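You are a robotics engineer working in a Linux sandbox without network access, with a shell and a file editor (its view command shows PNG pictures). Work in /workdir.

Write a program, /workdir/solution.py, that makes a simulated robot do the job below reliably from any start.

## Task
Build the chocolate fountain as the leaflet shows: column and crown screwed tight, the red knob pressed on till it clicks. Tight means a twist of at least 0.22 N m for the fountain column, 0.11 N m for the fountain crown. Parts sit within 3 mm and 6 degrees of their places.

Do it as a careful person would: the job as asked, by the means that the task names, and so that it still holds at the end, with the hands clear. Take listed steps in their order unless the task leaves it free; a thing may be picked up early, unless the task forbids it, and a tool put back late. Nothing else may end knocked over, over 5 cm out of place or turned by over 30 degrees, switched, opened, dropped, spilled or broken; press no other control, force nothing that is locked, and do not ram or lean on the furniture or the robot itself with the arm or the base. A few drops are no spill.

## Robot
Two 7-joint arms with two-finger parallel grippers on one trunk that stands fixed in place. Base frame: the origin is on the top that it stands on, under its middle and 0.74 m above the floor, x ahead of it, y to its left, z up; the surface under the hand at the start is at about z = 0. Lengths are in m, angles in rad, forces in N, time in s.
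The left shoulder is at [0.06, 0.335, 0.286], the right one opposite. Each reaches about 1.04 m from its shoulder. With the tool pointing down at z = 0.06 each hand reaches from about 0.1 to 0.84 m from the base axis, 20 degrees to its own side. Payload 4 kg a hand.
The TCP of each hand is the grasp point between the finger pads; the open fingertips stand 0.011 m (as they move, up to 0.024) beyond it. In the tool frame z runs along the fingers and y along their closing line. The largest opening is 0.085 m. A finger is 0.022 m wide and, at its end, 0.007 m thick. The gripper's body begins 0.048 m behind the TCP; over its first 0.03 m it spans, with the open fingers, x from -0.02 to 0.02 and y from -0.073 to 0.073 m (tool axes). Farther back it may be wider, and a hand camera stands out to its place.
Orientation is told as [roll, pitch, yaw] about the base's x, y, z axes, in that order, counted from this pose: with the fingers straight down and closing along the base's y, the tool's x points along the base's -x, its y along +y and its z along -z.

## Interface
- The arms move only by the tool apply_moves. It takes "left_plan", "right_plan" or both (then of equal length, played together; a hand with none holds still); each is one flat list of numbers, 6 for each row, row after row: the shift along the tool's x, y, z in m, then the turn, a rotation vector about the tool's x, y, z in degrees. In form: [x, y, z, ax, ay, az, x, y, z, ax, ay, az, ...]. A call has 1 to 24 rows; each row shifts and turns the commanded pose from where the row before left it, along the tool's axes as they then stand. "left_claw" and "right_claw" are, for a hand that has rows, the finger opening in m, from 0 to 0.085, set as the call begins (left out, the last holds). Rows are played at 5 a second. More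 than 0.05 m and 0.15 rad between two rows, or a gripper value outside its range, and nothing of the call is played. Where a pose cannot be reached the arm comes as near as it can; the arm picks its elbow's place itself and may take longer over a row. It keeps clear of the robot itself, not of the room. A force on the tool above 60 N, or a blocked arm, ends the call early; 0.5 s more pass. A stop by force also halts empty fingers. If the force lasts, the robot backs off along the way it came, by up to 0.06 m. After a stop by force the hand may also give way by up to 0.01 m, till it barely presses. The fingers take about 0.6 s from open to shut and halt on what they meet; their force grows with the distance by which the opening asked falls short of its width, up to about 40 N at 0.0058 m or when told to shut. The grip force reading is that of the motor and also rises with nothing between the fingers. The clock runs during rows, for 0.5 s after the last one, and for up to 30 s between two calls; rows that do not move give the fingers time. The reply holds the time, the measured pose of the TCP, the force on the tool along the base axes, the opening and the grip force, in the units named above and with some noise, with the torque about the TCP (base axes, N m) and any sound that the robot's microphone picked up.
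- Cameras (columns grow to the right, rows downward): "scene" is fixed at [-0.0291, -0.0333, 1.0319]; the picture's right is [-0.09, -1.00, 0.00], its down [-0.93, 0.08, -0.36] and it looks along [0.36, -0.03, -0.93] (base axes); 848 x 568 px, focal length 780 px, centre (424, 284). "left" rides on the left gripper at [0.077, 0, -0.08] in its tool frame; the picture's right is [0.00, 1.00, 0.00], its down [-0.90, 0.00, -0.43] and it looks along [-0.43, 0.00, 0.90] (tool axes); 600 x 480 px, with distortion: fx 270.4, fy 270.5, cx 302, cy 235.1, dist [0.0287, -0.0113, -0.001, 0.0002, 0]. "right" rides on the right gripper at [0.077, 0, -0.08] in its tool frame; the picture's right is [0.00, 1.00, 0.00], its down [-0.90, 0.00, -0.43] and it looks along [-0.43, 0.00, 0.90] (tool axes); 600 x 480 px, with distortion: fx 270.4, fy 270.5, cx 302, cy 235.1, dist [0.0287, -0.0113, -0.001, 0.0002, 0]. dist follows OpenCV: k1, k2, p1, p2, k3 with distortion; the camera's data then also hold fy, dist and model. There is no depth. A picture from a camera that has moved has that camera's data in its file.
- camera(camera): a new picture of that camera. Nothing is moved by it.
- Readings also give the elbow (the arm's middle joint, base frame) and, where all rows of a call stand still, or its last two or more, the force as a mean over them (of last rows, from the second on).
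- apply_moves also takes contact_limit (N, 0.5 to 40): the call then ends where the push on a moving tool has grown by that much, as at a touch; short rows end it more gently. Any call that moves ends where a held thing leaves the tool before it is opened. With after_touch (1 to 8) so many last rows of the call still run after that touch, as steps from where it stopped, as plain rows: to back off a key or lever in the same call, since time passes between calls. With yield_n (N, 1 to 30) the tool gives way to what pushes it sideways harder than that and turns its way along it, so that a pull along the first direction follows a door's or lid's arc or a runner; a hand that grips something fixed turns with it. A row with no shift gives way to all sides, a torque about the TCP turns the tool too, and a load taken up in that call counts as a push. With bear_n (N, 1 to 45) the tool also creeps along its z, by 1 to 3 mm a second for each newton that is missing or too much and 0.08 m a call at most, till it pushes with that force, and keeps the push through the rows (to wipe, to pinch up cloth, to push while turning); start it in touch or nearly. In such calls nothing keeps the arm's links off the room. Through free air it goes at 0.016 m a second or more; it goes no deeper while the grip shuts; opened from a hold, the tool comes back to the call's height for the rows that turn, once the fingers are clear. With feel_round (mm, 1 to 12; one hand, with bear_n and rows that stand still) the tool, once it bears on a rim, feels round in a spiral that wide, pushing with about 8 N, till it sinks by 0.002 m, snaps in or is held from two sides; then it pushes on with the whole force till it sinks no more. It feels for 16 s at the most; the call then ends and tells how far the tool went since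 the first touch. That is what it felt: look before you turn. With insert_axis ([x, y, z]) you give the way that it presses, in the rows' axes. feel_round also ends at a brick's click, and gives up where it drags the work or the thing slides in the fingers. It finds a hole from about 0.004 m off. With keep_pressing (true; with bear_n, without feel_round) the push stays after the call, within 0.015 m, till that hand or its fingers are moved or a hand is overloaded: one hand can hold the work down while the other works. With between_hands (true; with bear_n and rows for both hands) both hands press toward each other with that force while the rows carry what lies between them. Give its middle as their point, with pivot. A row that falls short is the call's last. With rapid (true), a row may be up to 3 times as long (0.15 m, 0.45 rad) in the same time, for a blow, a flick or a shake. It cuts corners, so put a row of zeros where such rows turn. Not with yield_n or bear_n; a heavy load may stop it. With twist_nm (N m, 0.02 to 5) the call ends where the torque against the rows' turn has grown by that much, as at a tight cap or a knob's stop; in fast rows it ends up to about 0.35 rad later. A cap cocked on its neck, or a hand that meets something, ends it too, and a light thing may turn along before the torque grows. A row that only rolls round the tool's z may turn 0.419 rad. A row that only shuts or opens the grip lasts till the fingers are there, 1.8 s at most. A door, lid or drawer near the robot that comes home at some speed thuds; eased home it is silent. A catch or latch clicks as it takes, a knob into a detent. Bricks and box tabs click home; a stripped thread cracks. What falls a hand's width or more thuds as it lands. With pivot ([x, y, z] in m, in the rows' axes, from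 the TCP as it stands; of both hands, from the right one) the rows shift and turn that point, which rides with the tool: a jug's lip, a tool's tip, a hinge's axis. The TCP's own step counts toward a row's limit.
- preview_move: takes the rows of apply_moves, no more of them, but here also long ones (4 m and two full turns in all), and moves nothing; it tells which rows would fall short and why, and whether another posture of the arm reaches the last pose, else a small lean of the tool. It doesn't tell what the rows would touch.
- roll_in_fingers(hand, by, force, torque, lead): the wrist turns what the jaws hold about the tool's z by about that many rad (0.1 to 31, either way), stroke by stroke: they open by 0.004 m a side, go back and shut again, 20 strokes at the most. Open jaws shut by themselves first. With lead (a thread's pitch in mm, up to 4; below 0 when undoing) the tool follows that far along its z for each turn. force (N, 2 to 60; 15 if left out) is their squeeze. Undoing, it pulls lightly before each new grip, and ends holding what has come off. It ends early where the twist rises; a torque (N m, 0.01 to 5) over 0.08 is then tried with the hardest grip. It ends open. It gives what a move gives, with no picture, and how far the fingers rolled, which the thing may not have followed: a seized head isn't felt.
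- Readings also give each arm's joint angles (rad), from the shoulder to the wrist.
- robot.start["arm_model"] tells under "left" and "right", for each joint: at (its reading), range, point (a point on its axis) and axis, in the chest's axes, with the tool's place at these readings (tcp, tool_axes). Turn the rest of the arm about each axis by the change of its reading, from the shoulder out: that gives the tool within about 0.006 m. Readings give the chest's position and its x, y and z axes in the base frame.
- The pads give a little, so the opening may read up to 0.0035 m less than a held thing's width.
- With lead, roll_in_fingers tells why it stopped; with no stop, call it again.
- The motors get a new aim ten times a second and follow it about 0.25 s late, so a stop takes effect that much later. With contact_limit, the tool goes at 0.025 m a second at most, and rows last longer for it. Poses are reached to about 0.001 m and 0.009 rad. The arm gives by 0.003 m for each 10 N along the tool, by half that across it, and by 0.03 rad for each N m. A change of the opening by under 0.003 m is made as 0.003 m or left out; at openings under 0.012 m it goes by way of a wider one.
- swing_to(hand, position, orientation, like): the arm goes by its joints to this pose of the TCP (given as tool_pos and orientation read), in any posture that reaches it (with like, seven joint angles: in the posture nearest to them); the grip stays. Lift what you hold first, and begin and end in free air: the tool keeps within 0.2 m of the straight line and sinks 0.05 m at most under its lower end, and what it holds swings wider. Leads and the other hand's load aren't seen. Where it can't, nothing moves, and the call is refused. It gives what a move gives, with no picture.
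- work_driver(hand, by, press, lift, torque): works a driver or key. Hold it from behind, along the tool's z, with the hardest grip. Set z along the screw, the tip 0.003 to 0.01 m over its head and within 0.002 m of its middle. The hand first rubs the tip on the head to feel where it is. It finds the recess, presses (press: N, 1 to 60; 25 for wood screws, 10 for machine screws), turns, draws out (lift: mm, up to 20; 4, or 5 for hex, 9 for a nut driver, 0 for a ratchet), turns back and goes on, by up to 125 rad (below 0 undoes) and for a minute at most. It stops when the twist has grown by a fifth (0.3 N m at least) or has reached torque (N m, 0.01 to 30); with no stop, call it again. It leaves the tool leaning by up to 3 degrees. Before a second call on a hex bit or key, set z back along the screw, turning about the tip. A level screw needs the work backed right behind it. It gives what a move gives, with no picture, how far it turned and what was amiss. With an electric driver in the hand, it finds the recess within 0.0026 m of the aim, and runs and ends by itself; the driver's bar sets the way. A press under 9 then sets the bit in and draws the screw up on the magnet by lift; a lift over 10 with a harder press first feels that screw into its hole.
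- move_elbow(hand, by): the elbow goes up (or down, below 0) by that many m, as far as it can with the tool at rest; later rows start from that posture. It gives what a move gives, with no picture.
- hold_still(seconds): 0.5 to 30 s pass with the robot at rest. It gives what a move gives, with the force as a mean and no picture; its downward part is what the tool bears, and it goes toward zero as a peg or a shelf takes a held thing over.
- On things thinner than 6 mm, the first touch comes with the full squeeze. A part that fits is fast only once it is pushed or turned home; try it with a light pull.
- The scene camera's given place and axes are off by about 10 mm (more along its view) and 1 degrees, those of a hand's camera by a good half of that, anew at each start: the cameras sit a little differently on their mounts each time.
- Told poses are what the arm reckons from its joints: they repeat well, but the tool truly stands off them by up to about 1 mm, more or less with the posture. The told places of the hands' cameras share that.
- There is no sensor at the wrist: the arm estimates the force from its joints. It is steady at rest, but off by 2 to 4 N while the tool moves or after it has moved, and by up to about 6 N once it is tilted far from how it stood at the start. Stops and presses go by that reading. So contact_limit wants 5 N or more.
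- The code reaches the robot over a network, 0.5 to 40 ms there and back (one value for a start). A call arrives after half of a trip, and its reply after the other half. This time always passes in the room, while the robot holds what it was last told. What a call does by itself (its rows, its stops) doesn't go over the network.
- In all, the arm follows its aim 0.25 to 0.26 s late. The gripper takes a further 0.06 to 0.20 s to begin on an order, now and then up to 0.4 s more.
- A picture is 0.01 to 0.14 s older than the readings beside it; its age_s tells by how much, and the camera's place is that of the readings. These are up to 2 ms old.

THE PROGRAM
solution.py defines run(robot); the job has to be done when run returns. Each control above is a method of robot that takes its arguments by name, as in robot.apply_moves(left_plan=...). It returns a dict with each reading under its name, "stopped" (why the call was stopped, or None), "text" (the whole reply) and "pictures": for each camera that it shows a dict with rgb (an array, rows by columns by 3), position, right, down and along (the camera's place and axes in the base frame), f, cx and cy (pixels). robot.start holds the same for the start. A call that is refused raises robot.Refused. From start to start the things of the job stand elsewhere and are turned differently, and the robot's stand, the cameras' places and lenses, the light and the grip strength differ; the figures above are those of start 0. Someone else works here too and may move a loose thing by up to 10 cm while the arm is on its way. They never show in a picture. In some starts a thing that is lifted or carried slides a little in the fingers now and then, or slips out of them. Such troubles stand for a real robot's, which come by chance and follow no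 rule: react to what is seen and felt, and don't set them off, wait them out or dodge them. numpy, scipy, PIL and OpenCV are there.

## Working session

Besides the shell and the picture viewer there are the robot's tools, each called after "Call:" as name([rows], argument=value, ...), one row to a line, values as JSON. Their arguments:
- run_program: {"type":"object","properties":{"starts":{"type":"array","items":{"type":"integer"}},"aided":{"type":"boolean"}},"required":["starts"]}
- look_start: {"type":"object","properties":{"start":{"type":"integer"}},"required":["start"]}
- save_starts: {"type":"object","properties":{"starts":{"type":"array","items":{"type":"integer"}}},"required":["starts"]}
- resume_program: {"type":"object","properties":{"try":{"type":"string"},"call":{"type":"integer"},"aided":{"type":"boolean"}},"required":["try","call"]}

Start 0 reads:
time: 0.0
left_tool_pos: [0.4268, 0.1696, 0.3126]
left_orientation: [0.0, 0.0, 0.002]
left_wrist_force: [0.0, 0.0, 0.0]
left_ft_torque: [0.0, 0.0, 0.0]
left_grip_width: 0.0852
left_grasp_force: 0.0
left_joint angles: [-0.037, 0.279, -0.588, 1.564, 0.157, 1.347, 2.571]
left_elbow: [0.1719, 0.341, 0.6911]
right_tool_pos: [0.4788, -0.2575, 0.2632]
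right_orientation: [0.002, -0.002, 0.002]
right_wrist_force: [0.0, 0.0, 0.0]
right_ft_torque: [0.0, 0.0, 0.0]
right_grip_width: 0.0852
right_grasp_force: 0.0
right_joint angles: [-0.583, 0.613, -1.244, 1.595, 0.59, 1.363, 2.412]
right_elbow: [0.2531, -0.4689, 0.6338]
chest position: [-0.0002, 0.0001, 0.2859]
chest axes: [[1.0, 0.0004, 0.0], [-0.0004, 1.0, 0.0], [0.0, 0.0, 1.0]]
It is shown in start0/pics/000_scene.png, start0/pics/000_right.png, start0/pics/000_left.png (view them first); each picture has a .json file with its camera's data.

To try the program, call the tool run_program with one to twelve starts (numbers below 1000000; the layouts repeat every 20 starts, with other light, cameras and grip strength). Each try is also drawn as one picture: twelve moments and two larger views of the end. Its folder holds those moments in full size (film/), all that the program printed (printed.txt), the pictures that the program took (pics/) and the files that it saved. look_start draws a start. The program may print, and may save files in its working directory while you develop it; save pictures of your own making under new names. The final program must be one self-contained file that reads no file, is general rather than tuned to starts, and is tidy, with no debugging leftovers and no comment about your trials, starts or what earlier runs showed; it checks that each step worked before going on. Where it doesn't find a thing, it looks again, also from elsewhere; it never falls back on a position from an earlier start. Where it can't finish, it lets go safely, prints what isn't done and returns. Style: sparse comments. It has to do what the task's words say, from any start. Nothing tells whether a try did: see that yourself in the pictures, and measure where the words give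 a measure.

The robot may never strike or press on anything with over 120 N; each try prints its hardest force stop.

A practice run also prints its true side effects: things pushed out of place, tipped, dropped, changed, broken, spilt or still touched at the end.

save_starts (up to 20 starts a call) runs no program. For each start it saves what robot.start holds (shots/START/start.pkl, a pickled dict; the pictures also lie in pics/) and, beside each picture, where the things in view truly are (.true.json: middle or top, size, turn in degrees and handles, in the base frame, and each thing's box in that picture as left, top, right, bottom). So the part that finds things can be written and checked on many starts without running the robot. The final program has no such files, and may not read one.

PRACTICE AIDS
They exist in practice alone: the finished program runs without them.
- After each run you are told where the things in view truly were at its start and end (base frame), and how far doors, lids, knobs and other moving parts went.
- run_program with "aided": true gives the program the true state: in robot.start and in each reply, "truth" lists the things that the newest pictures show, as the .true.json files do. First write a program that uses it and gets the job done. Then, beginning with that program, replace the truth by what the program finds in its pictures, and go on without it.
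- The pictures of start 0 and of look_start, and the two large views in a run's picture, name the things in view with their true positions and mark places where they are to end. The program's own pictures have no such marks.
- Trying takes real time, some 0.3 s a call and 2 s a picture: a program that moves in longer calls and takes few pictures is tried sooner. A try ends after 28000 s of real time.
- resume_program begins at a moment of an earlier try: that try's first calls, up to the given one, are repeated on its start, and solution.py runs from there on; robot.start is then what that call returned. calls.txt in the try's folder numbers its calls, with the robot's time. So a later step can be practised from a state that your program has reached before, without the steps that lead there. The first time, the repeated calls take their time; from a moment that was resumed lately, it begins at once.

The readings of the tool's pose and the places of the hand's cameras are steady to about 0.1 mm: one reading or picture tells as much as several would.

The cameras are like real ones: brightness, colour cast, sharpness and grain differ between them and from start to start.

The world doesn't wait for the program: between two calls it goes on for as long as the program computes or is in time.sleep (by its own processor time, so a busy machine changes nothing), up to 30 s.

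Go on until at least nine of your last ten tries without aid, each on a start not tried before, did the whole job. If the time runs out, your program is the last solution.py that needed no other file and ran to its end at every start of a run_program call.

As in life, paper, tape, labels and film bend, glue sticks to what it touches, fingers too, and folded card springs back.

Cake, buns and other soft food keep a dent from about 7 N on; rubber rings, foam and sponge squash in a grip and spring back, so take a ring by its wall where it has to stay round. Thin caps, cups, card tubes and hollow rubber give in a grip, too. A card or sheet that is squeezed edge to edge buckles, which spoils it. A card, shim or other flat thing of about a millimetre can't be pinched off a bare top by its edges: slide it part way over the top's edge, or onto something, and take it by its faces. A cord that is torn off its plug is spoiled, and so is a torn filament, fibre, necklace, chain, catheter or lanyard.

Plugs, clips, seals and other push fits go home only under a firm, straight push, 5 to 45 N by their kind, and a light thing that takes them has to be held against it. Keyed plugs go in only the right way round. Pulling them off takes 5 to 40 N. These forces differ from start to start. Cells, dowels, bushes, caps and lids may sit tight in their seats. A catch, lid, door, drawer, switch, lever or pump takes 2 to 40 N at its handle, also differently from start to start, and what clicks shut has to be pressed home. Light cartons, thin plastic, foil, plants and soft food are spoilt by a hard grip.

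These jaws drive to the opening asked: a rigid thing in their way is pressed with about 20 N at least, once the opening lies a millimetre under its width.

```bash
cd /workdir; ls -laR . | head -50; cat start0/pics/*.json; nproc; free -g; python3 -c "import cv2, numpy, scipy; print(cv2.__version__, numpy.__version__, scipy.__version__)"; pip list 2>/dev/null
```

```text
.:
total 16
drwxr-xr-x  4 agent agent 4096 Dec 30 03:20 .
drwxr-xr-x 22 root  root  4096 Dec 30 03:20 ..
drwxr-xr-x  2 agent agent 4096 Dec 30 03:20 pics
drwxr-xr-x  3 agent agent 4096 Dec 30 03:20 start0

./pics:
total 8
drwxr-xr-x 2 agent agent 4096 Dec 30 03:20 .
drwxr-xr-x 4 agent agent 4096 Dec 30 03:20 ..

./start0:
total 12
drwxr-xr-x 3 agent agent 4096 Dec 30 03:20 .
drwxr-xr-x 4 agent agent 4096 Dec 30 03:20 ..
drwxr-xr-x 2 agent agent 4096 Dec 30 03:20 pics

./start0/pics:
total 1392
drwxr-xr-x 2 agent agent   4096 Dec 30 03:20 .
drwxr-xr-x 3 agent agent   4096 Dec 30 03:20 ..
-rw-r--r-- 1 agent agent    269 Jan  1  1970 000_left.json
-rw-r--r-- 1 agent agent 329247 Jan  1  1970 000_left.png
-rw-r--r-- 1 agent agent    276 Jan  1  1970 000_right.json
-rw-r--r-- 1 agent agent 347532 Jan  1  1970 000_right.png
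-rw-r--r-- 1 agent agent    201 Jan  1  1970 000_scene.json
-rw-r--r-- 1 agent agent 722225 Jan  1  1970 000_scene.png
{"position": [0.3505, 0.1698, 0.3936], "right": [0.0005, 1.0, -0.002], "down": [0.9034, 0.0004, 0.429], "along": [0.429, -0.002, -0.9034], "f": 270.4, "cx": 302.0, "cy": 235.1, "fy": 270.5, "dist": [0.0287, -0.0113, -0.001, 0.0002, 0], "model": "radial", "age_s": 0.03}{"position": [0.4015, -0.2588, 0.3425], "right": [0.0005, 1.0, -0.0001], "down": [0.9025, -0.0004, 0.4307], "along": [0.4308, -0.0003, -0.9025], "f": 270.4, "cx": 302.0, "cy": 235.1, "fy": 270.5, "dist": [0.0287, -0.0113, -0.001, 0.0002, 0], "model": "radial", "age_s": 0.043}{"position": [-0.0291, -0.0333, 1.0319], "right": [-0.0881, -0.9961, 0.0], "down": [-0.9274, 0.0821, -0.3649], "along": [0.3635, -0.0322, -0.9311], "f": 780.3, "cx": 424.0, "cy": 284.0, "age_s": 0.089}2
               total        used        free      shared  buff/cache   available
Mem:               3           0           3           0           0           3
Swap:              0           0           0
4.12.0 2.3.5 1.16.1
```

View /workdir/start0/pics/000_scene.png

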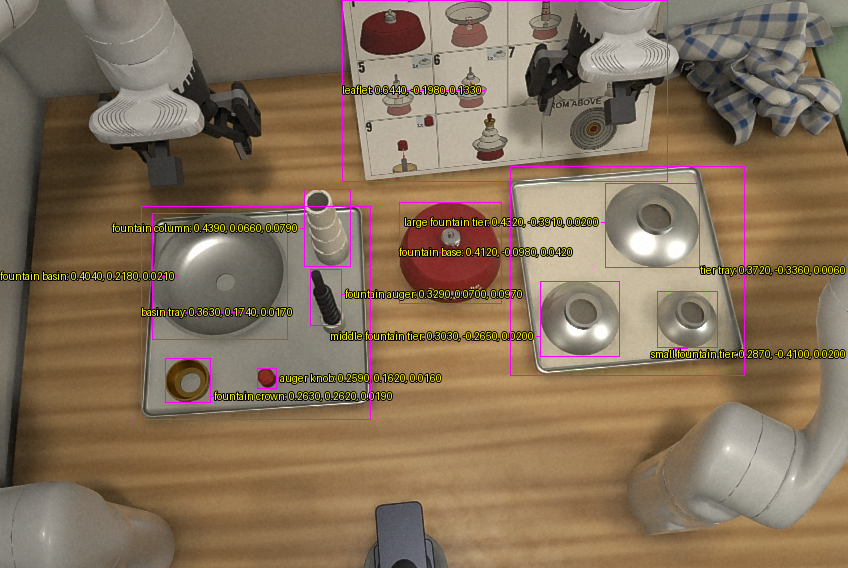

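View /workdir/start0/pics/000_right.png

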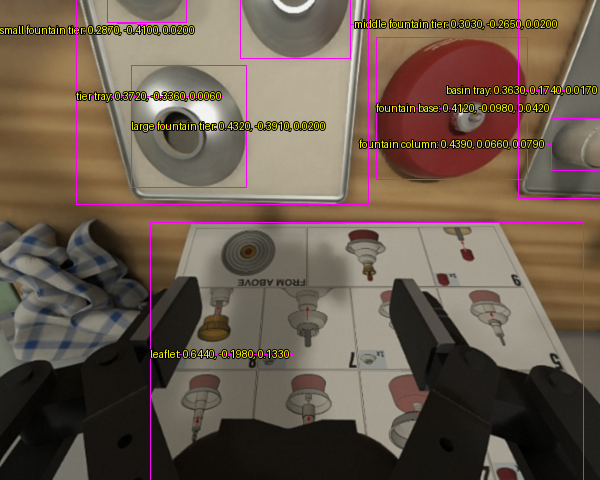

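View /workdir/start0/pics/000_left.png

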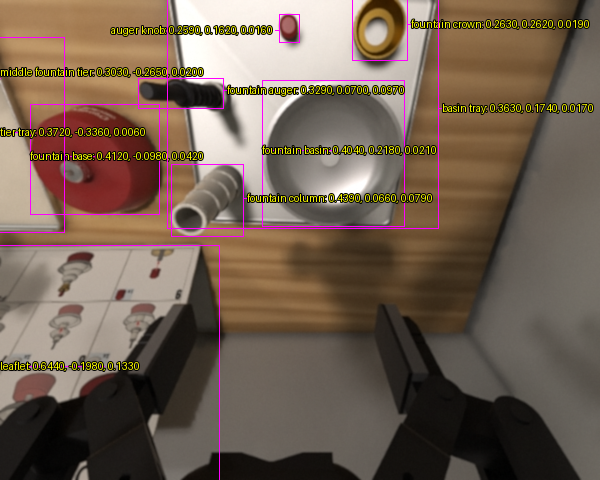

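Call:
save_starts(starts=[0,1,2,3,4,5,6,7,8,9,10,11,12,13,14,15,16,17,18,19])

```text
shots/0: start.pkl, pics/000_scene.true.json, pics/000_right.true.json, pics/000_left.true.json
shots/1: start.pkl, pics/000_scene.true.json, pics/000_right.true.json, pics/000_left.true.json
shots/2: start.pkl, pics/000_scene.true.json, pics/000_right.true.json, pics/000_left.true.json
shots/3: start.pkl, pics/000_scene.true.json, pics/000_right.true.json, pics/000_left.true.json
shots/4: start.pkl, pics/000_scene.true.json, pics/000_right.true.json, pics/000_left.true.json
shots/5: start.pkl, pics/000_scene.true.json, pics/000_right.true.json, pics/000_left.true.json
shots/6: start.pkl, pics/000_scene.true.json, pics/000_right.true.json, pics/000_left.true.json
shots/7: start.pkl, pics/000_scene.true.json, pics/000_right.true.json, pics/000_left.true.json
shots/8: start.pkl, pics/000_scene.true.json, pics/000_right.true.json, pics/000_left.true.json
shots/9: start.pkl, pics/000_scene.true.json, pics/000_right.true.json, pics/000_left.true.json
shots/10: start.pkl, pics/000_scene.true.json, pics/000_right.true.json, pics/000_left.true.json
shots/11: start.pkl, pics/000_scene.true.json, pics/000_right.true.json, pics/000_left.true.json
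shots/12: start.pkl, pics/000_scene.true.json, pics/000_right.true.json, pics/000_left.true.json
shots/13: start.pkl, pics/000_scene.true.json, pics/000_right.true.json, pics/000_left.true.json
shots/14: start.pkl, pics/000_scene.true.json, pics/000_right.true.json, pics/000_left.true.json
shots/15: start.pkl, pics/000_scene.true.json, pics/000_right.true.json, pics/000_left.true.json
shots/16: start.pkl, pics/000_scene.true.json, pics/000_right.true.json, pics/000_left.true.json
shots/17: start.pkl, pics/000_scene.true.json, pics/000_right.true.json, pics/000_left.true.json
shots/18: start.pkl, pics/000_scene.true.json, pics/000_right.true.json, pics/000_left.true.json
shots/19: start.pkl, pics/000_scene.true.json, pics/000_right.true.json, pics/000_left.true.json
```

```bash
cd /workdir; ls -R shots/0; cat shots/0/pics/000_scene.true.json; echo; python3 -c "
import pickle
d=pickle.load(open('shots/0/start.pkl','rb'))
for k,v in d.items():
    if k=='pictures':
        for c,p in v.items():
            print(c,{a:(b.shape if hasattr(b,'shape') and a=='rgb' else b) for a,b in p.items()})
    else: print(k,repr(v))
"
```

```text
shots/0:
pics
start.pkl

shots/0/pics:
000_left.json
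000_left.png
000_left.true.json
000_right.json
000_right.png
000_right.true.json
000_scene.json
000_scene.png
000_scene.true.json
{"time_s": 0.0, "things": [{"name": "fountain base", "centre": [0.412, -0.098, 0.042], "size": [0.144, 0.144, 0.083], "yaw": -91.0, "tilt": 0, "foot_top_z": [0.0, 0.083], "box": [399, 202, 501, 303]}, {"name": "fountain basin", "centre": [0.404, 0.218, 0.021], "size": [0.182, 0.182, 0.034], "yaw": -92.0, "tilt": 0, "foot_top_z": [0.004, 0.038], "box": [152, 213, 287, 339]}, {"name": "fountain auger", "centre": [0.329, 0.07, 0.097], "size": [0.023, 0.023, 0.18], "yaw": -92.0, "tilt": 0, "foot_top_z": [0.007, 0.187], "box": [310, 269, 341, 325]}, {"name": "large fountain tier", "centre": [0.432, -0.391, 0.02], "size": [0.134, 0.134, 0.032], "yaw": -91.0, "tilt": 0, "foot_top_z": [0.004, 0.036], "box": [605, 183, 699, 267]}, {"name": "middle fountain tier", "centre": [0.303, -0.265, 0.02], "size": [0.108, 0.108, 0.032], "yaw": -91.0, "tilt": 0, "foot_top_z": [0.004, 0.036], "box": [540, 281, 619, 356]}, {"name": "small fountain tier", "centre": [0.287, -0.41, 0.02], "size": [0.082, 0.082, 0.032], "yaw": -91.0, "tilt": 0, "foot_top_z": [0.004, 0.036], "box": [657, 291, 717, 347]}, {"name": "fountain column", "centre": [0.439, 0.066, 0.079], "size": [0.049, 0.049, 0.15], "yaw": -92.0, "tilt": 0, "foot_top_z": [0.004, 0.154], "box": [304, 189, 350, 266]}, {"name": "fountain crown", "centre": [0.263, 0.262, 0.019], "size": [0.056, 0.056, 0.029], "yaw": -92.0, "tilt": 0, "foot_top_z": [0.004, 0.033], "box": [165, 358, 210, 402]}, {"name": "auger knob", "centre": [0.259, 0.162, 0.016], "size": [0.022, 0.022, 0.023], "yaw": -92.0, "tilt": 0, "foot_top_z": [0.004, 0.027], "box": [257, 368, 276, 388]}, {"name": "leaflet", "centre": [0.644, -0.198, 0.133],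 "size": [0.42, 0.193, 0.265], "yaw": -89.0, "tilt": 0, "foot_top_z": [0.0, 0.265], "box": [342, 0, 667, 181]}, {"name": "tier tray", "centre": [0.372, -0.336, 0.006], "size": [0.28, 0.29, 0.011], "yaw": -91.0, "tilt": 0, "foot_top_z": [0.0, 0.011], "box": [510, 166, 744, 375]}, {"name": "basin tray", "centre": [0.363, 0.174, 0.017], "size": [0.3, 0.29, 0.034], "yaw": -92.0, "tilt": 0, "foot_top_z": [0.0, 0.034], "box": [141, 206, 370, 419]}]}
stopped None
text 'time: 0.0\nleft_tool_pos: [0.4268, 0.1696, 0.3126]\nleft_orientation: [0.0, 0.0, 0.002]\nleft_wrist_force: [0.0, 0.0, 0.0]\nleft_ft_torque: [0.0, 0.0, 0.0]\nleft_grip_width: 0.0852\nleft_grasp_force: 0.0\nleft_joint angles: [-0.037, 0.279, -0.588, 1.564, 0.157, 1.347, 2.571]\nleft_elbow: [0.1719, 0.341, 0.6911]\nright_tool_pos: [0.4788, -0.2575, 0.2632]\nright_orientation: [0.002, -0.002, 0.002]\nright_wrist_force: [0.0, 0.0, 0.0]\nright_ft_torque: [0.0, 0.0, 0.0]\nright_grip_width: 0.0852\nright_grasp_force: 0.0\nright_joint angles: [-0.583, 0.613, -1.244, 1.595, 0.59, 1.363, 2.412]\nright_elbow: [0.2531, -0.4689, 0.6338]\nchest position: [-0.0002, 0.0001, 0.2859]\nchest axes: [[1.0, 0.0004, 0.0], [-0.0004, 1.0, 0.0], [0.0, 0.0, 1.0]]'
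time 0.0
left_tool_pos [0.4268, 0.1696, 0.3126]
left_orientation [0.0, 0.0, 0.002]
left_wrist_force [0.0, 0.0, 0.0]
left_ft_torque [0.0, 0.0, 0.0]
left_grip_width 0.0852
left_grasp_force 0.0
left_joint angles [-0.037, 0.279, -0.588, 1.564, 0.157, 1.347, 2.571]
left_elbow [0.1719, 0.341, 0.6911]
right_tool_pos [0.4788, -0.2575, 0.2632]
right_orientation [0.002, -0.002, 0.002]
right_wrist_force [0.0, 0.0, 0.0]
right_ft_torque [0.0, 0.0, 0.0]
right_grip_width 0.0852
right_grasp_force 0.0
right_joint angles [-0.583, 0.613, -1.244, 1.595, 0.59, 1.363, 2.412]
right_elbow [0.2531, -0.4689, 0.6338]
chest position [-0.0002, 0.0001, 0.2859]
chest axes [[1.0, 0.0004, 0.0], [-0.0004, 1.0, 0.0], [0.0, 0.0, 1.0]]
scene {'position': array([-0.0291, -0.0333,  1.0319]), 'right': array([-0.0881, -0.9961,  0.    ]), 'down': array([-0.9274,  0.0821, -0.3649]), 'along': array([ 0.3635, -0.0322, -0.9311]), 'f': 780.3, 'cx': 424.0, 'cy': 284.0, 'age_s': 0.089, 'rgb': (568, 848, 3)}
right {'position': array([ 0.4015, -0.2588,  0.3425]), 'right': array([ 5.e-04,  1.e+00, -1.e-04]), 'down': array([ 9.025e-01, -4.000e-04,  4.307e-01]), 'along': array([ 4.308e-01, -3.000e-04, -9.025e-01]), 'f': 270.4, 'cx': 302.0, 'cy': 235.1, 'fy': 270.5, 'dist': array([ 0.0287, -0.0113, -0.001 ,  0.0002,  0.    ]), 'model': 'radial', 'age_s': 0.043, 'rgb': (480, 600, 3)}
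left {'position': array([0.3505, 0.1698, 0.3936]), 'right': array([ 5.e-04,  1.e+00, -2.e-03]), 'down': array([9.034e-01, 4.000e-04, 4.290e-01]), 'along': array([ 0.429 , -0.002 , -0.9034]), 'f': 270.4, 'cx': 302.0, 'cy': 235.1, 'fy': 270.5, 'dist': array([ 0.0287, -0.0113, -0.001 ,  0.0002,  0.    ]), 'model': 'radial', 'age_s': 0.03, 'rgb': (480, 600, 3)}
arm_model {'left': {'at': [-0.03648, 0.27995, -0.58887, 1.56364, 0.1576, 1.34687, 2.57087], 'range': [[-3.05433, 3.05433], [-2.19911, 2.19911], [-3.05433, 3.05433], [0.03491, 2.53073], [-3.05433, 3.05433], [-2.04204, 2.04204], [-3.05433, 3.05433]], 'point': [[0.06, 0.33, -0.1283], [0.0598, 0.3354, 0.0], [0.1176, 0.3439, 0.2022], [0.1725, 0.3406, 0.4054], [0.3404, 0.2255, 0.3599], [0.4273, 0.1697, 0.3364], [0.427, 0.1695, 0.1689]], 'axis': [[0.0, 0.0, -1.0], [-0.0364, 0.9993, 0.0], [0.2761, 0.0101, 0.9611], [0.5032, 0.8504, -0.1534], [0.8209, -0.5259, -0.2228], [0.5394, 0.8421, -0.0004], [-0.0009, 0.0001, -1.0]], 'slides': [False, False, False, False, False, False, False], 'tcp': [0.4269, 0.1696, 0.0269], 'tool_axes': [[-1.0, -0.001, 0.0009], [-0.001, 1.0, 0.0001], [-0.0009, 0.0001, -1.0]]}, 'right': {'at': [-0.58364, 0.61279, -1.24442, 1.59541, 0.5894, 1.36258, 2.41152], 'range': [[-3.05433, 3.05433], [-2.19911, 2.19911], [-3.05433, 3.05433], [0.03491, 2.53073], [-3.05433, 3.05433], [-2.04204, 2.04204], [-3.05433, 3.05433]], 'point': [[0.06, -0.33, -0.1283], [0.057, -0.3345, 0.0], [0.1545, -0.4065, 0.1721], [0.2525, -0.4687, 0.3477], [0.4014, -0.3281, 0.3086], [0.4785, -0.2587, 0.2869], [0.4785, -0.2582, 0.1195]], 'axis': [[0.0, 0.0, 1.0], [0.5511, 0.8345, 0.0], [-0.4799, 0.3169, -0.818], [-0.4699, 0.6945, 0.5448], [-0.7288, -0.6535, 0.2045], [-0.6675, 0.7446, 0.0009], [-0.0012, -0.0022, 1.0]], 'slides': [False, False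, False, False, False, False, False], 'tcp': [0.4787, -0.2579, -0.0226], 'tool_axes': [[-1.0, -0.0008, -0.0012], [-0.0008, 1.0, 0.0022], [0.0012, 0.0022, -1.0]]}}
```

```bash
cd /workdir; mkdir -p v; python3 -c "
import cv2, numpy as np
for g in range(0,20,4):
    ims=[cv2.imread(f'shots/{i}/pics/000_scene.png') for i in range(g,g+4)]
    for i,im in enumerate(ims): cv2.putText(im,str(g+i),(10,550),0,1,(0,255,255),2)
    cv2.imwrite(f'v/m{g}.png',np.vstack([np.hstack(ims[:2]),np.hstack(ims[2:])]))
"
```

```text
(no output)
```

View /workdir/v/m0.png

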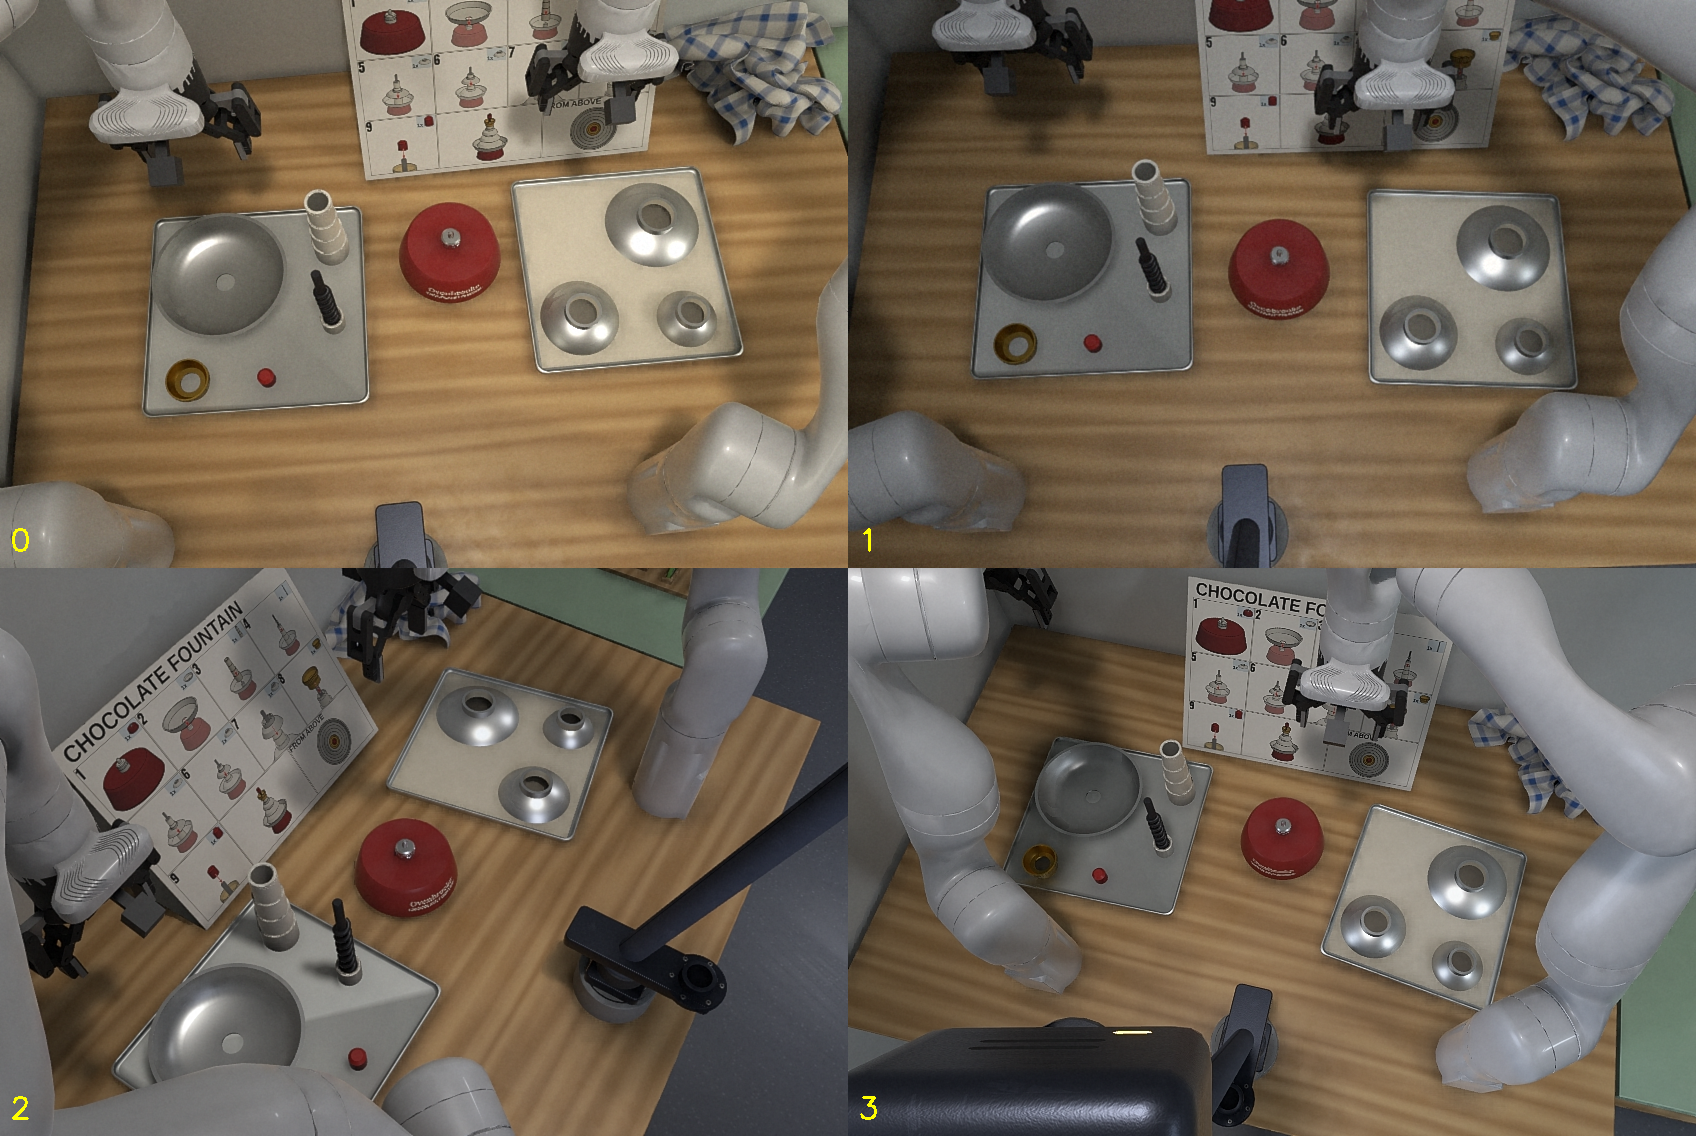

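View /workdir/v/m4.png

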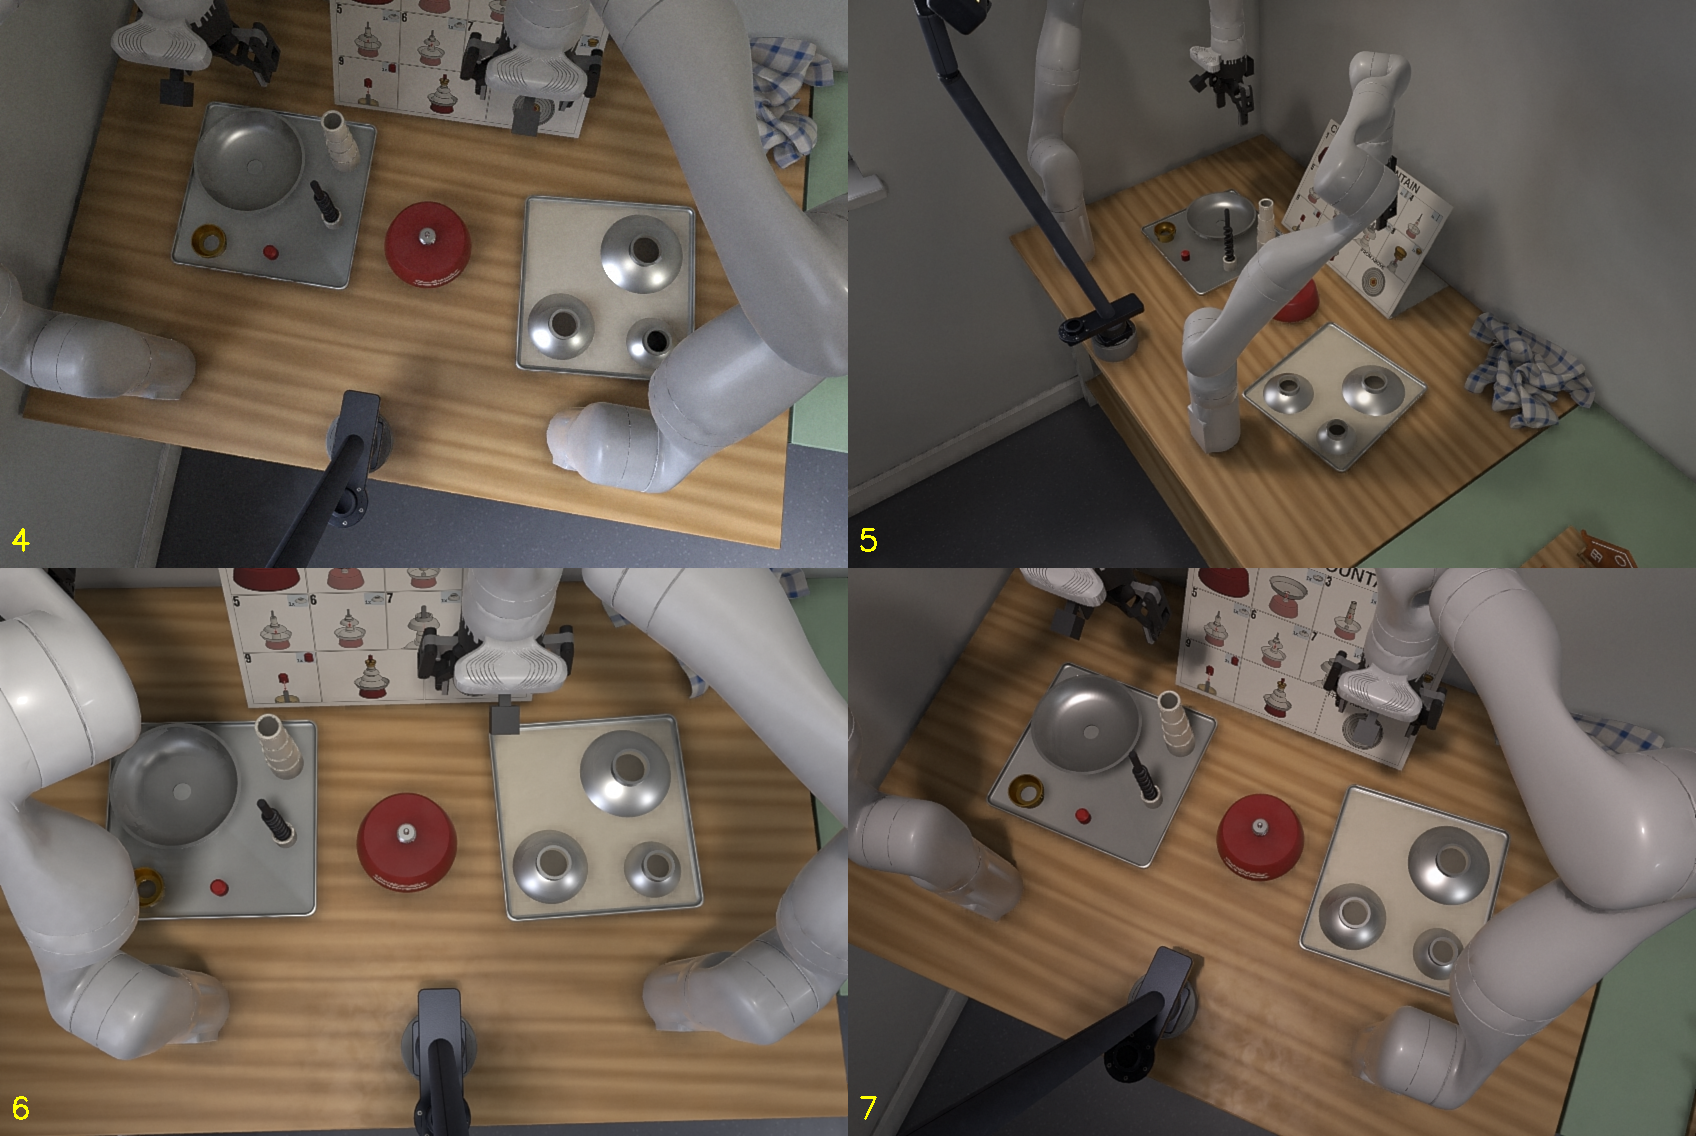

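```bash
cd /workdir; python3 -c "
import json,pickle
for i in range(20):
    t={}
    for c in ['left','right','scene']:
        for x in json.load(open(f'shots/{i}/pics/000_{c}.true.json'))['things']: t[x['name']]=x
    d=pickle.load(open(f'shots/{i}/start.pkl','rb'))
    print('==',i,d['left_tool_pos'],d['right_tool_pos'],d['chest position'])
    print('; '.join(f\"{n.replace('fountain ','')} {x['centre'][:2]} {x['size'][0]}x{x['size'][2]} y{x['yaw']:.0f}\"+(f' tilt{x[\"tilt\"]}' if x['tilt'] else '') for n,x in sorted(t.items())))
"
```

```text
== 0 [0.4268, 0.1696, 0.3126] [0.4788, -0.2575, 0.2632] [-0.0002, 0.0001, 0.2859]
auger knob [0.259, 0.162] 0.022x0.023 y-92; basin tray [0.363, 0.174] 0.3x0.034 y-92; auger [0.329, 0.07] 0.023x0.18 y-92; base [0.412, -0.098] 0.144x0.083 y-91; basin [0.404, 0.218] 0.182x0.034 y-92; column [0.439, 0.066] 0.049x0.15 y-92; crown [0.263, 0.262] 0.056x0.029 y-92; large tier [0.432, -0.391] 0.134x0.032 y-91; leaflet [0.644, -0.198] 0.42x0.265 y-89; middle tier [0.303, -0.265] 0.108x0.032 y-91; small tier [0.287, -0.41] 0.082x0.032 y-91; tier tray [0.372, -0.336] 0.28x0.011 y-91
== 1 [0.4962, 0.2221, 0.2838] [0.4297, -0.1637, 0.2672] [-0.0001, -0.0, 0.2858]
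auger knob [0.252, 0.204] 0.022x0.023 y-89; basin tray [0.355, 0.22] 0.3x0.034 y-89; auger [0.326, 0.115] 0.023x0.18 y-89; base [0.35, -0.052] 0.144x0.083 y-97; basin [0.394, 0.265] 0.182x0.034 y-89; column [0.436, 0.116] 0.049x0.15 y-89; crown [0.251, 0.304] 0.056x0.029 y-89; large tier [0.377, -0.373] 0.134x0.032 y-94; leaflet [0.636, -0.162] 0.42x0.265 y-90; middle tier [0.255, -0.24] 0.108x0.032 y-94; small tier [0.231, -0.384] 0.082x0.032 y-94; tier tray [0.321, -0.315] 0.28x0.011 y-94
== 2 [0.4316, 0.3305, 0.2641] [0.3674, -0.0822, 0.3298] [0.0, 0.0002, 0.2858]
auger knob [0.222, 0.25] 0.022x0.023 y-90; basin tray [0.325, 0.265] 0.3x0.034 y-90; auger [0.295, 0.16] 0.023x0.18 y-90; base [0.314, -0.007] 0.144x0.083 y-112; basin [0.365, 0.31] 0.182x0.034 y-90; column [0.405, 0.16] 0.049x0.15 y-90; large tier [0.375, -0.325] 0.134x0.032 y-79; leaflet [0.59, -0.005] 0.42x0.265 y-90; middle tier [0.224, -0.226] 0.108x0.032 y-79; small tier [0.236, -0.372] 0.082x0.032 y-79; tier tray [0.306, -0.282] 0.28x0.011 y-79
== 3 [0.4496, 0.4262, 0.3438] [0.3739, -0.0432, 0.3431] [0.0002, 0.0, 0.2857]
auger knob [0.213, 0.3] 0.022x0.023 y-89; basin tray [0.316, 0.317] 0.3x0.034 y-89; auger [0.287, 0.211] 0.023x0.18 y-89; base [0.347, 0.018] 0.144x0.083 y-94; basin [0.356, 0.362] 0.182x0.034 y-89; column [0.397, 0.213] 0.049x0.15 y-89; crown [0.212, 0.4] 0.056x0.029 y-89; large tier [0.344, -0.3] 0.134x0.032 y-98; leaflet [0.588, 0.028] 0.42x0.265 y-90; middle tier [0.232, -0.159] 0.108x0.032 y-98; small tier [0.198, -0.3] 0.082x0.032 y-98; tier tray [0.292, -0.238] 0.28x0.011 y-98
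== 4 [0.4139, 0.1992, 0.3548] [0.4339, -0.1509, 0.3608] [0.0, -0.0001, 0.2859]
auger knob [0.272, 0.2] 0.022x0.023 y-90; basin tray [0.375, 0.215] 0.3x0.034 y-90; auger [0.345, 0.11] 0.023x0.18 y-90; base [0.326, -0.052] 0.144x0.083 y-66; basin [0.415, 0.26] 0.182x0.034 y-90; column [0.455, 0.11] 0.049x0.15 y-90; crown [0.272, 0.3] 0.056x0.029 y-90; large tier [0.368, -0.399] 0.134x0.032 y-85; leaflet [0.646, -0.062] 0.42x0.265 y-90; middle tier [0.229, -0.285] 0.108x0.032 y-85; small tier [0.225, -0.43] 0.082x0.032 y-85; tier tray [0.304, -0.349] 0.28x0.011 y-85
== 5 [0.4318, 0.1578, 0.3644] [0.4788, -0.2572, 0.3264] [0.0001, -0.0, 0.2858]
auger knob [0.272, 0.15] 0.022x0.023 y-90; basin tray [0.375, 0.165] 0.3x0.034 y-90; auger [0.345, 0.06] 0.023x0.18 y-90; base [0.395, -0.117] 0.144x0.083 y-102; basin [0.415, 0.21] 0.182x0.034 y-90; column [0.455, 0.06] 0.049x0.15 y-90; crown [0.272, 0.25] 0.056x0.029 y-90; large tier [0.386, -0.432] 0.134x0.032 y-79; leaflet [0.641, -0.088] 0.42x0.265 y-90; middle tier [0.234, -0.334] 0.108x0.032 y-79; small tier [0.247, -0.48] 0.082x0.032 y-79; tier tray [0.316, -0.39] 0.28x0.011 y-79
== 6 [0.4803, 0.4305, 0.3541] [0.3727, -0.0526, 0.3515] [-0.0001, 0.0001, 0.2859]
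auger knob [0.222, 0.3] 0.022x0.023 y-90; basin tray [0.325, 0.315] 0.3x0.034 y-90; auger [0.295, 0.21] 0.023x0.18 y-90; base [0.282, 0.037] 0.144x0.083 y-100; basin [0.365, 0.36] 0.182x0.034 y-90; column [0.405, 0.21] 0.049x0.15 y-90; crown [0.222, 0.4] 0.056x0.029 y-90; large tier [0.381, -0.284] 0.134x0.032 y-87; leaflet [0.59, 0.058] 0.42x0.265 y-90; middle tier [0.245, -0.166] 0.108x0.032 y-87; small tier [0.237, -0.312] 0.082x0.032 y-87; tier tray [0.318, -0.232] 0.28x0.011 y-87
== 7 [0.411, 0.207, 0.3185] [0.4382, -0.1395, 0.2731] [-0.0, 0.0001, 0.2857]
auger knob [0.222, 0.25] 0.022x0.023 y-90; basin tray [0.325, 0.265] 0.3x0.034 y-90; auger [0.295, 0.16] 0.023x0.18 y-90; base [0.301, -0.031] 0.144x0.083 y-89; basin [0.365, 0.31] 0.182x0.034 y-90; column [0.405, 0.16] 0.049x0.15 y-90; crown [0.222, 0.35] 0.056x0.029 y-90; large tier [0.379, -0.33] 0.134x0.032 y-85; leaflet [0.6, 0.006] 0.42x0.265 y-90; middle tier [0.239, -0.216] 0.108x0.032 y-85; small tier [0.236, -0.361] 0.082x0.032 y-85; tier tray [0.314, -0.28] 0.28x0.011 y-85
== 8 [0.4413, 0.1296, 0.261] [0.5008, -0.3507, 0.2816] [0.0, 0.0001, 0.2861]Traceback (most recent call last):
  File "<string>", line 9, in <module>
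    print('; '.join(f"{n.replace('fountain ','')} {x['centre'][:2]} {x['size'][0]}x{x['size'][2]} y{x['yaw']:.0f}"+(f' tilt{x["tilt"]}' if x['tilt'] else '') for n,x in sorted(t.items())))
          ~~~~~~~~~^^^^^^^^^^^^^^^^^^^^^^^^^^^^^^^^^^^^^^^^^^^^^^^^^^^^^^^^^^^^^^^^^^^^^^^^^^^^^^^^^^^^^^^^^^^^^^^^^^^^^^^^^^^^^^^^^^^^^^^^^^^^^^^^^^^^^^^^^^^^^^^^^^^^^^^^^^^^^^^^^^^^^^^^
  File "<string>", line 9, in <genexpr>
    print('; '.join(f"{n.replace('fountain ','')} {x['centre'][:2]} {x['size'][0]}x{x['size'][2]} y{x['yaw']:.0f}"+(f' tilt{x["tilt"]}' if x['tilt'] else '') for n,x in sorted(t.items())))
                                                                     ~^^^^^^^^
KeyError: 'size'
```

```bash
cd /workdir; python3 -c "
import json,pickle
for i in range(8,20):
    t={}
    for c in ['left','right','scene']:
        for x in json.load(open(f'shots/{i}/pics/000_{c}.true.json'))['things']: t[x['name']]=x
    d=pickle.load(open(f'shots/{i}/start.pkl','rb'))
    print('==',i,d['left_tool_pos'],d['right_tool_pos'])
    print('; '.join(f\"{n.replace('fountain ','')} {x['centre'][:2]} y{x['yaw']:.0f}\" if 'size' in x else str(x) for n,x in sorted(t.items())))
for i in range(20):
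    d=pickle.load(open(f'shots/{i}/start.pkl','rb'))
    print(i,[ (c,d[c]['rgb'].shape,d[c]['f'],d[c]['cx'],d[c]['cy'],d[c].get('dist',None) if c=='left' else None) for c in ['scene','left']], d['scene']['position'])
"
```

```text
== 8 [0.4413, 0.1296, 0.261] [0.5008, -0.3507, 0.2816]
auger knob [0.198, 0.167] y-94; basin tray [0.302, 0.176] y-94; {'name': 'checked tea towel', 'centre': [0.608, -0.597, 0.023], 'corners': [[0.498, -0.538, 0.001], [0.52, -0.691, 0.04], [0.685, -0.719, 0.033], [0.677, -0.433, 0.031]], 'top_z': 0.067, 'own_corners': [[0.498, -0.538, 0.001], [0.564, -0.687, 0.001], [0.655, -0.733, 0.019], [0.614, -0.437, 0.001]], 'lies_open': 0.23, 'box': [437, 0, 601, 57]}; auger [0.265, 0.073] y-94; base [0.298, -0.098] y-105; basin [0.345, 0.218] y-94; column [0.375, 0.066] y-94; crown [0.204, 0.267] y-94; large tier [0.356, -0.433] y-93; leaflet [0.592, -0.109] y-92; middle tier [0.233, -0.301] y-93; small tier [0.21, -0.445] y-93; tier tray [0.299, -0.375] y-93
== 9 [0.4275, 0.1693, 0.3154] [0.3573, -0.1176, 0.363]
auger knob [0.264, 0.21] y-89; basin tray [0.366, 0.228] y-89; auger [0.339, 0.122] y-89; base [0.388, -0.052] y-105; basin [0.405, 0.274] y-89; column [0.449, 0.125] y-89; crown [0.261, 0.31] y-89; large tier [0.383, -0.381] y-85; leaflet [0.636, -0.045] y-90; middle tier [0.244, -0.267] y-85; small tier [0.24, -0.413] y-85; tier tray [0.319, -0.331] y-85
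== 10 [0.4508, 0.0911, 0.3075] [0.4413, -0.3174, 0.3036]
auger knob [0.258, 0.107] y-91; basin tray [0.361, 0.121] y-91; auger [0.33, 0.016] y-91; base [0.396, -0.126] y-92; basin [0.402, 0.165] y-91; column [0.44, 0.015] y-91; crown [0.259, 0.207] y-91; large tier [0.433, -0.468] y-89; leaflet [0.649, -0.149] y-90; middle tier [0.302, -0.344] y-89; small tier [0.288, -0.489] y-89; tier tray [0.373, -0.413] y-89
== 11 [0.3805, 0.2582, 0.3569] [0.3716, -0.0568, 0.3551]
auger knob [0.222, 0.25] y-90; basin tray [0.325, 0.265] y-90; auger [0.295, 0.16] y-90; base [0.363, -0.007] y-98; basin [0.365, 0.31] y-90; column [0.405, 0.16] y-90; crown [0.222, 0.35] y-90; large tier [0.357, -0.342] y-91; leaflet [0.59, -0.005] y-90; middle tier [0.229, -0.214] y-91; small tier [0.211, -0.359] y-91; tier tray [0.298, -0.286] y-91
== 12 [0.4526, 0.3013, 0.2787] [0.3728, -0.0523, 0.313]
auger knob [0.222, 0.25] y-90; basin tray [0.325, 0.265] y-90; auger [0.295, 0.16] y-90; base [0.345, -0.03] y-89; basin [0.365, 0.31] y-90; column [0.405, 0.16] y-90; crown [0.222, 0.35] y-90; large tier [0.357, -0.35] y-98; leaflet [0.592, 0.004] y-92; middle tier [0.246, -0.207] y-98; small tier [0.211, -0.349] y-98; tier tray [0.305, -0.287] y-98
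== 13 [0.3994, 0.2283, 0.3453] [0.4481, -0.1032, 0.2623]
auger knob [0.216, 0.258] y-91; basin tray [0.319, 0.272] y-91; auger [0.288, 0.167] y-91; base [0.28, -0.003] y-76; basin [0.36, 0.316] y-91; column [0.398, 0.166] y-91; crown [0.217, 0.358] y-91; large tier [0.36, -0.355] y-99; leaflet [0.593, -0.047] y-90; middle tier [0.251, -0.212] y-99; small tier [0.214, -0.353] y-99; tier tray [0.309, -0.292] y-99
== 14 [0.4097, 0.2094, 0.2777] [0.4293, -0.1643, 0.2584]
auger knob [0.223, 0.219] y-93; basin tray [0.327, 0.228] y-93; auger [0.29, 0.125] y-93; base [0.408, -0.036] y-93; basin [0.369, 0.27] y-93; column [0.4, 0.118] y-93; crown [0.229, 0.319] y-93; large tier [0.38, -0.397] y-75; leaflet [0.641, -0.024] y-91; middle tier [0.222, -0.311] y-75; small tier [0.246, -0.454] y-75; tier tray [0.308, -0.36] y-75
== 15 [0.4375, 0.323, 0.3321] [0.4533, -0.0754, 0.2966]
auger knob [0.222, 0.3] y-90; basin tray [0.325, 0.315] y-90; auger [0.295, 0.21] y-90; base [0.343, 0.031] y-90; basin [0.365, 0.36] y-90; column [0.405, 0.21] y-90; crown [0.222, 0.4] y-90; large tier [0.38, -0.277] y-94; leaflet [0.59, 0.045] y-90; middle tier [0.258, -0.145] y-94; small tier [0.234, -0.288] y-94; tier tray [0.324, -0.219] y-94
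== 16 [0.4164, 0.1949, 0.3113] [0.4342, -0.1528, 0.3396]
auger knob [0.272, 0.2] y-90; basin tray [0.375, 0.215] y-90; auger [0.345, 0.11] y-90; base [0.385, -0.071] y-83; basin [0.415, 0.26] y-90; column [0.455, 0.11] y-90; crown [0.272, 0.3] y-90; large tier [0.381, -0.42] y-106; leaflet [0.641, -0.041] y-91; middle tier [0.291, -0.264] y-106; small tier [0.236, -0.4] y-106; tier tray [0.338, -0.351] y-106
== 17 [0.4293, 0.165, 0.3298] [0.4809, -0.2531, 0.3165]
auger knob [0.272, 0.2] y-90; basin tray [0.375, 0.215] y-90; auger [0.345, 0.11] y-90; base [0.347, -0.073] y-94; basin [0.415, 0.26] y-90; column [0.455, 0.11] y-90; crown [0.272, 0.3] y-90; large tier [0.382, -0.376] y-85; leaflet [0.643, 0.005] y-90; middle tier [0.242, -0.262] y-85; small tier [0.239, -0.408] y-85; tier tray [0.318, -0.326] y-85
== 18 [0.489, 0.2361, 0.2611] [0.44, -0.1335, 0.2975]
auger knob [0.272, 0.2] y-90; basin tray [0.375, 0.215] y-90; auger [0.345, 0.11] y-90; base [0.4, -0.034] y-98; basin [0.415, 0.26] y-90; column [0.455, 0.11] y-90; crown [0.272, 0.3] y-90; large tier [0.436, -0.38] y-91; leaflet [0.65, -0.04] y-90; middle tier [0.309, -0.252] y-91; small tier [0.29, -0.396] y-91; tier tray [0.377, -0.323] y-91
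== 19 [0.4004, 0.2268, 0.3017] [0.4366, -0.144, 0.3546]
auger knob [0.272, 0.2] y-90; basin tray [0.375, 0.215] y-90; auger [0.345, 0.11] y-90; base [0.365, -0.055] y-107; basin [0.415, 0.26] y-90; column [0.455, 0.11] y-90; crown [0.272, 0.3] y-90; large tier [0.428, -0.376] y-91; leaflet [0.642, -0.01] y-88; middle tier [0.3, -0.249] y-91; small tier [0.283, -0.393] y-91; tier tray [0.369, -0.32] y-91Traceback (most recent call last):
  File "<string>", line 12, in <module>
    print(i,[ (c,d[c]['rgb'].shape,d[c]['f'],d[c]['cx'],d[c]['cy'],d[c].get('dist',None) if c=='left' else None) for c in ['scene','left']], d['scene']['position'])
                 ~^^^
KeyError: 'scene'
```

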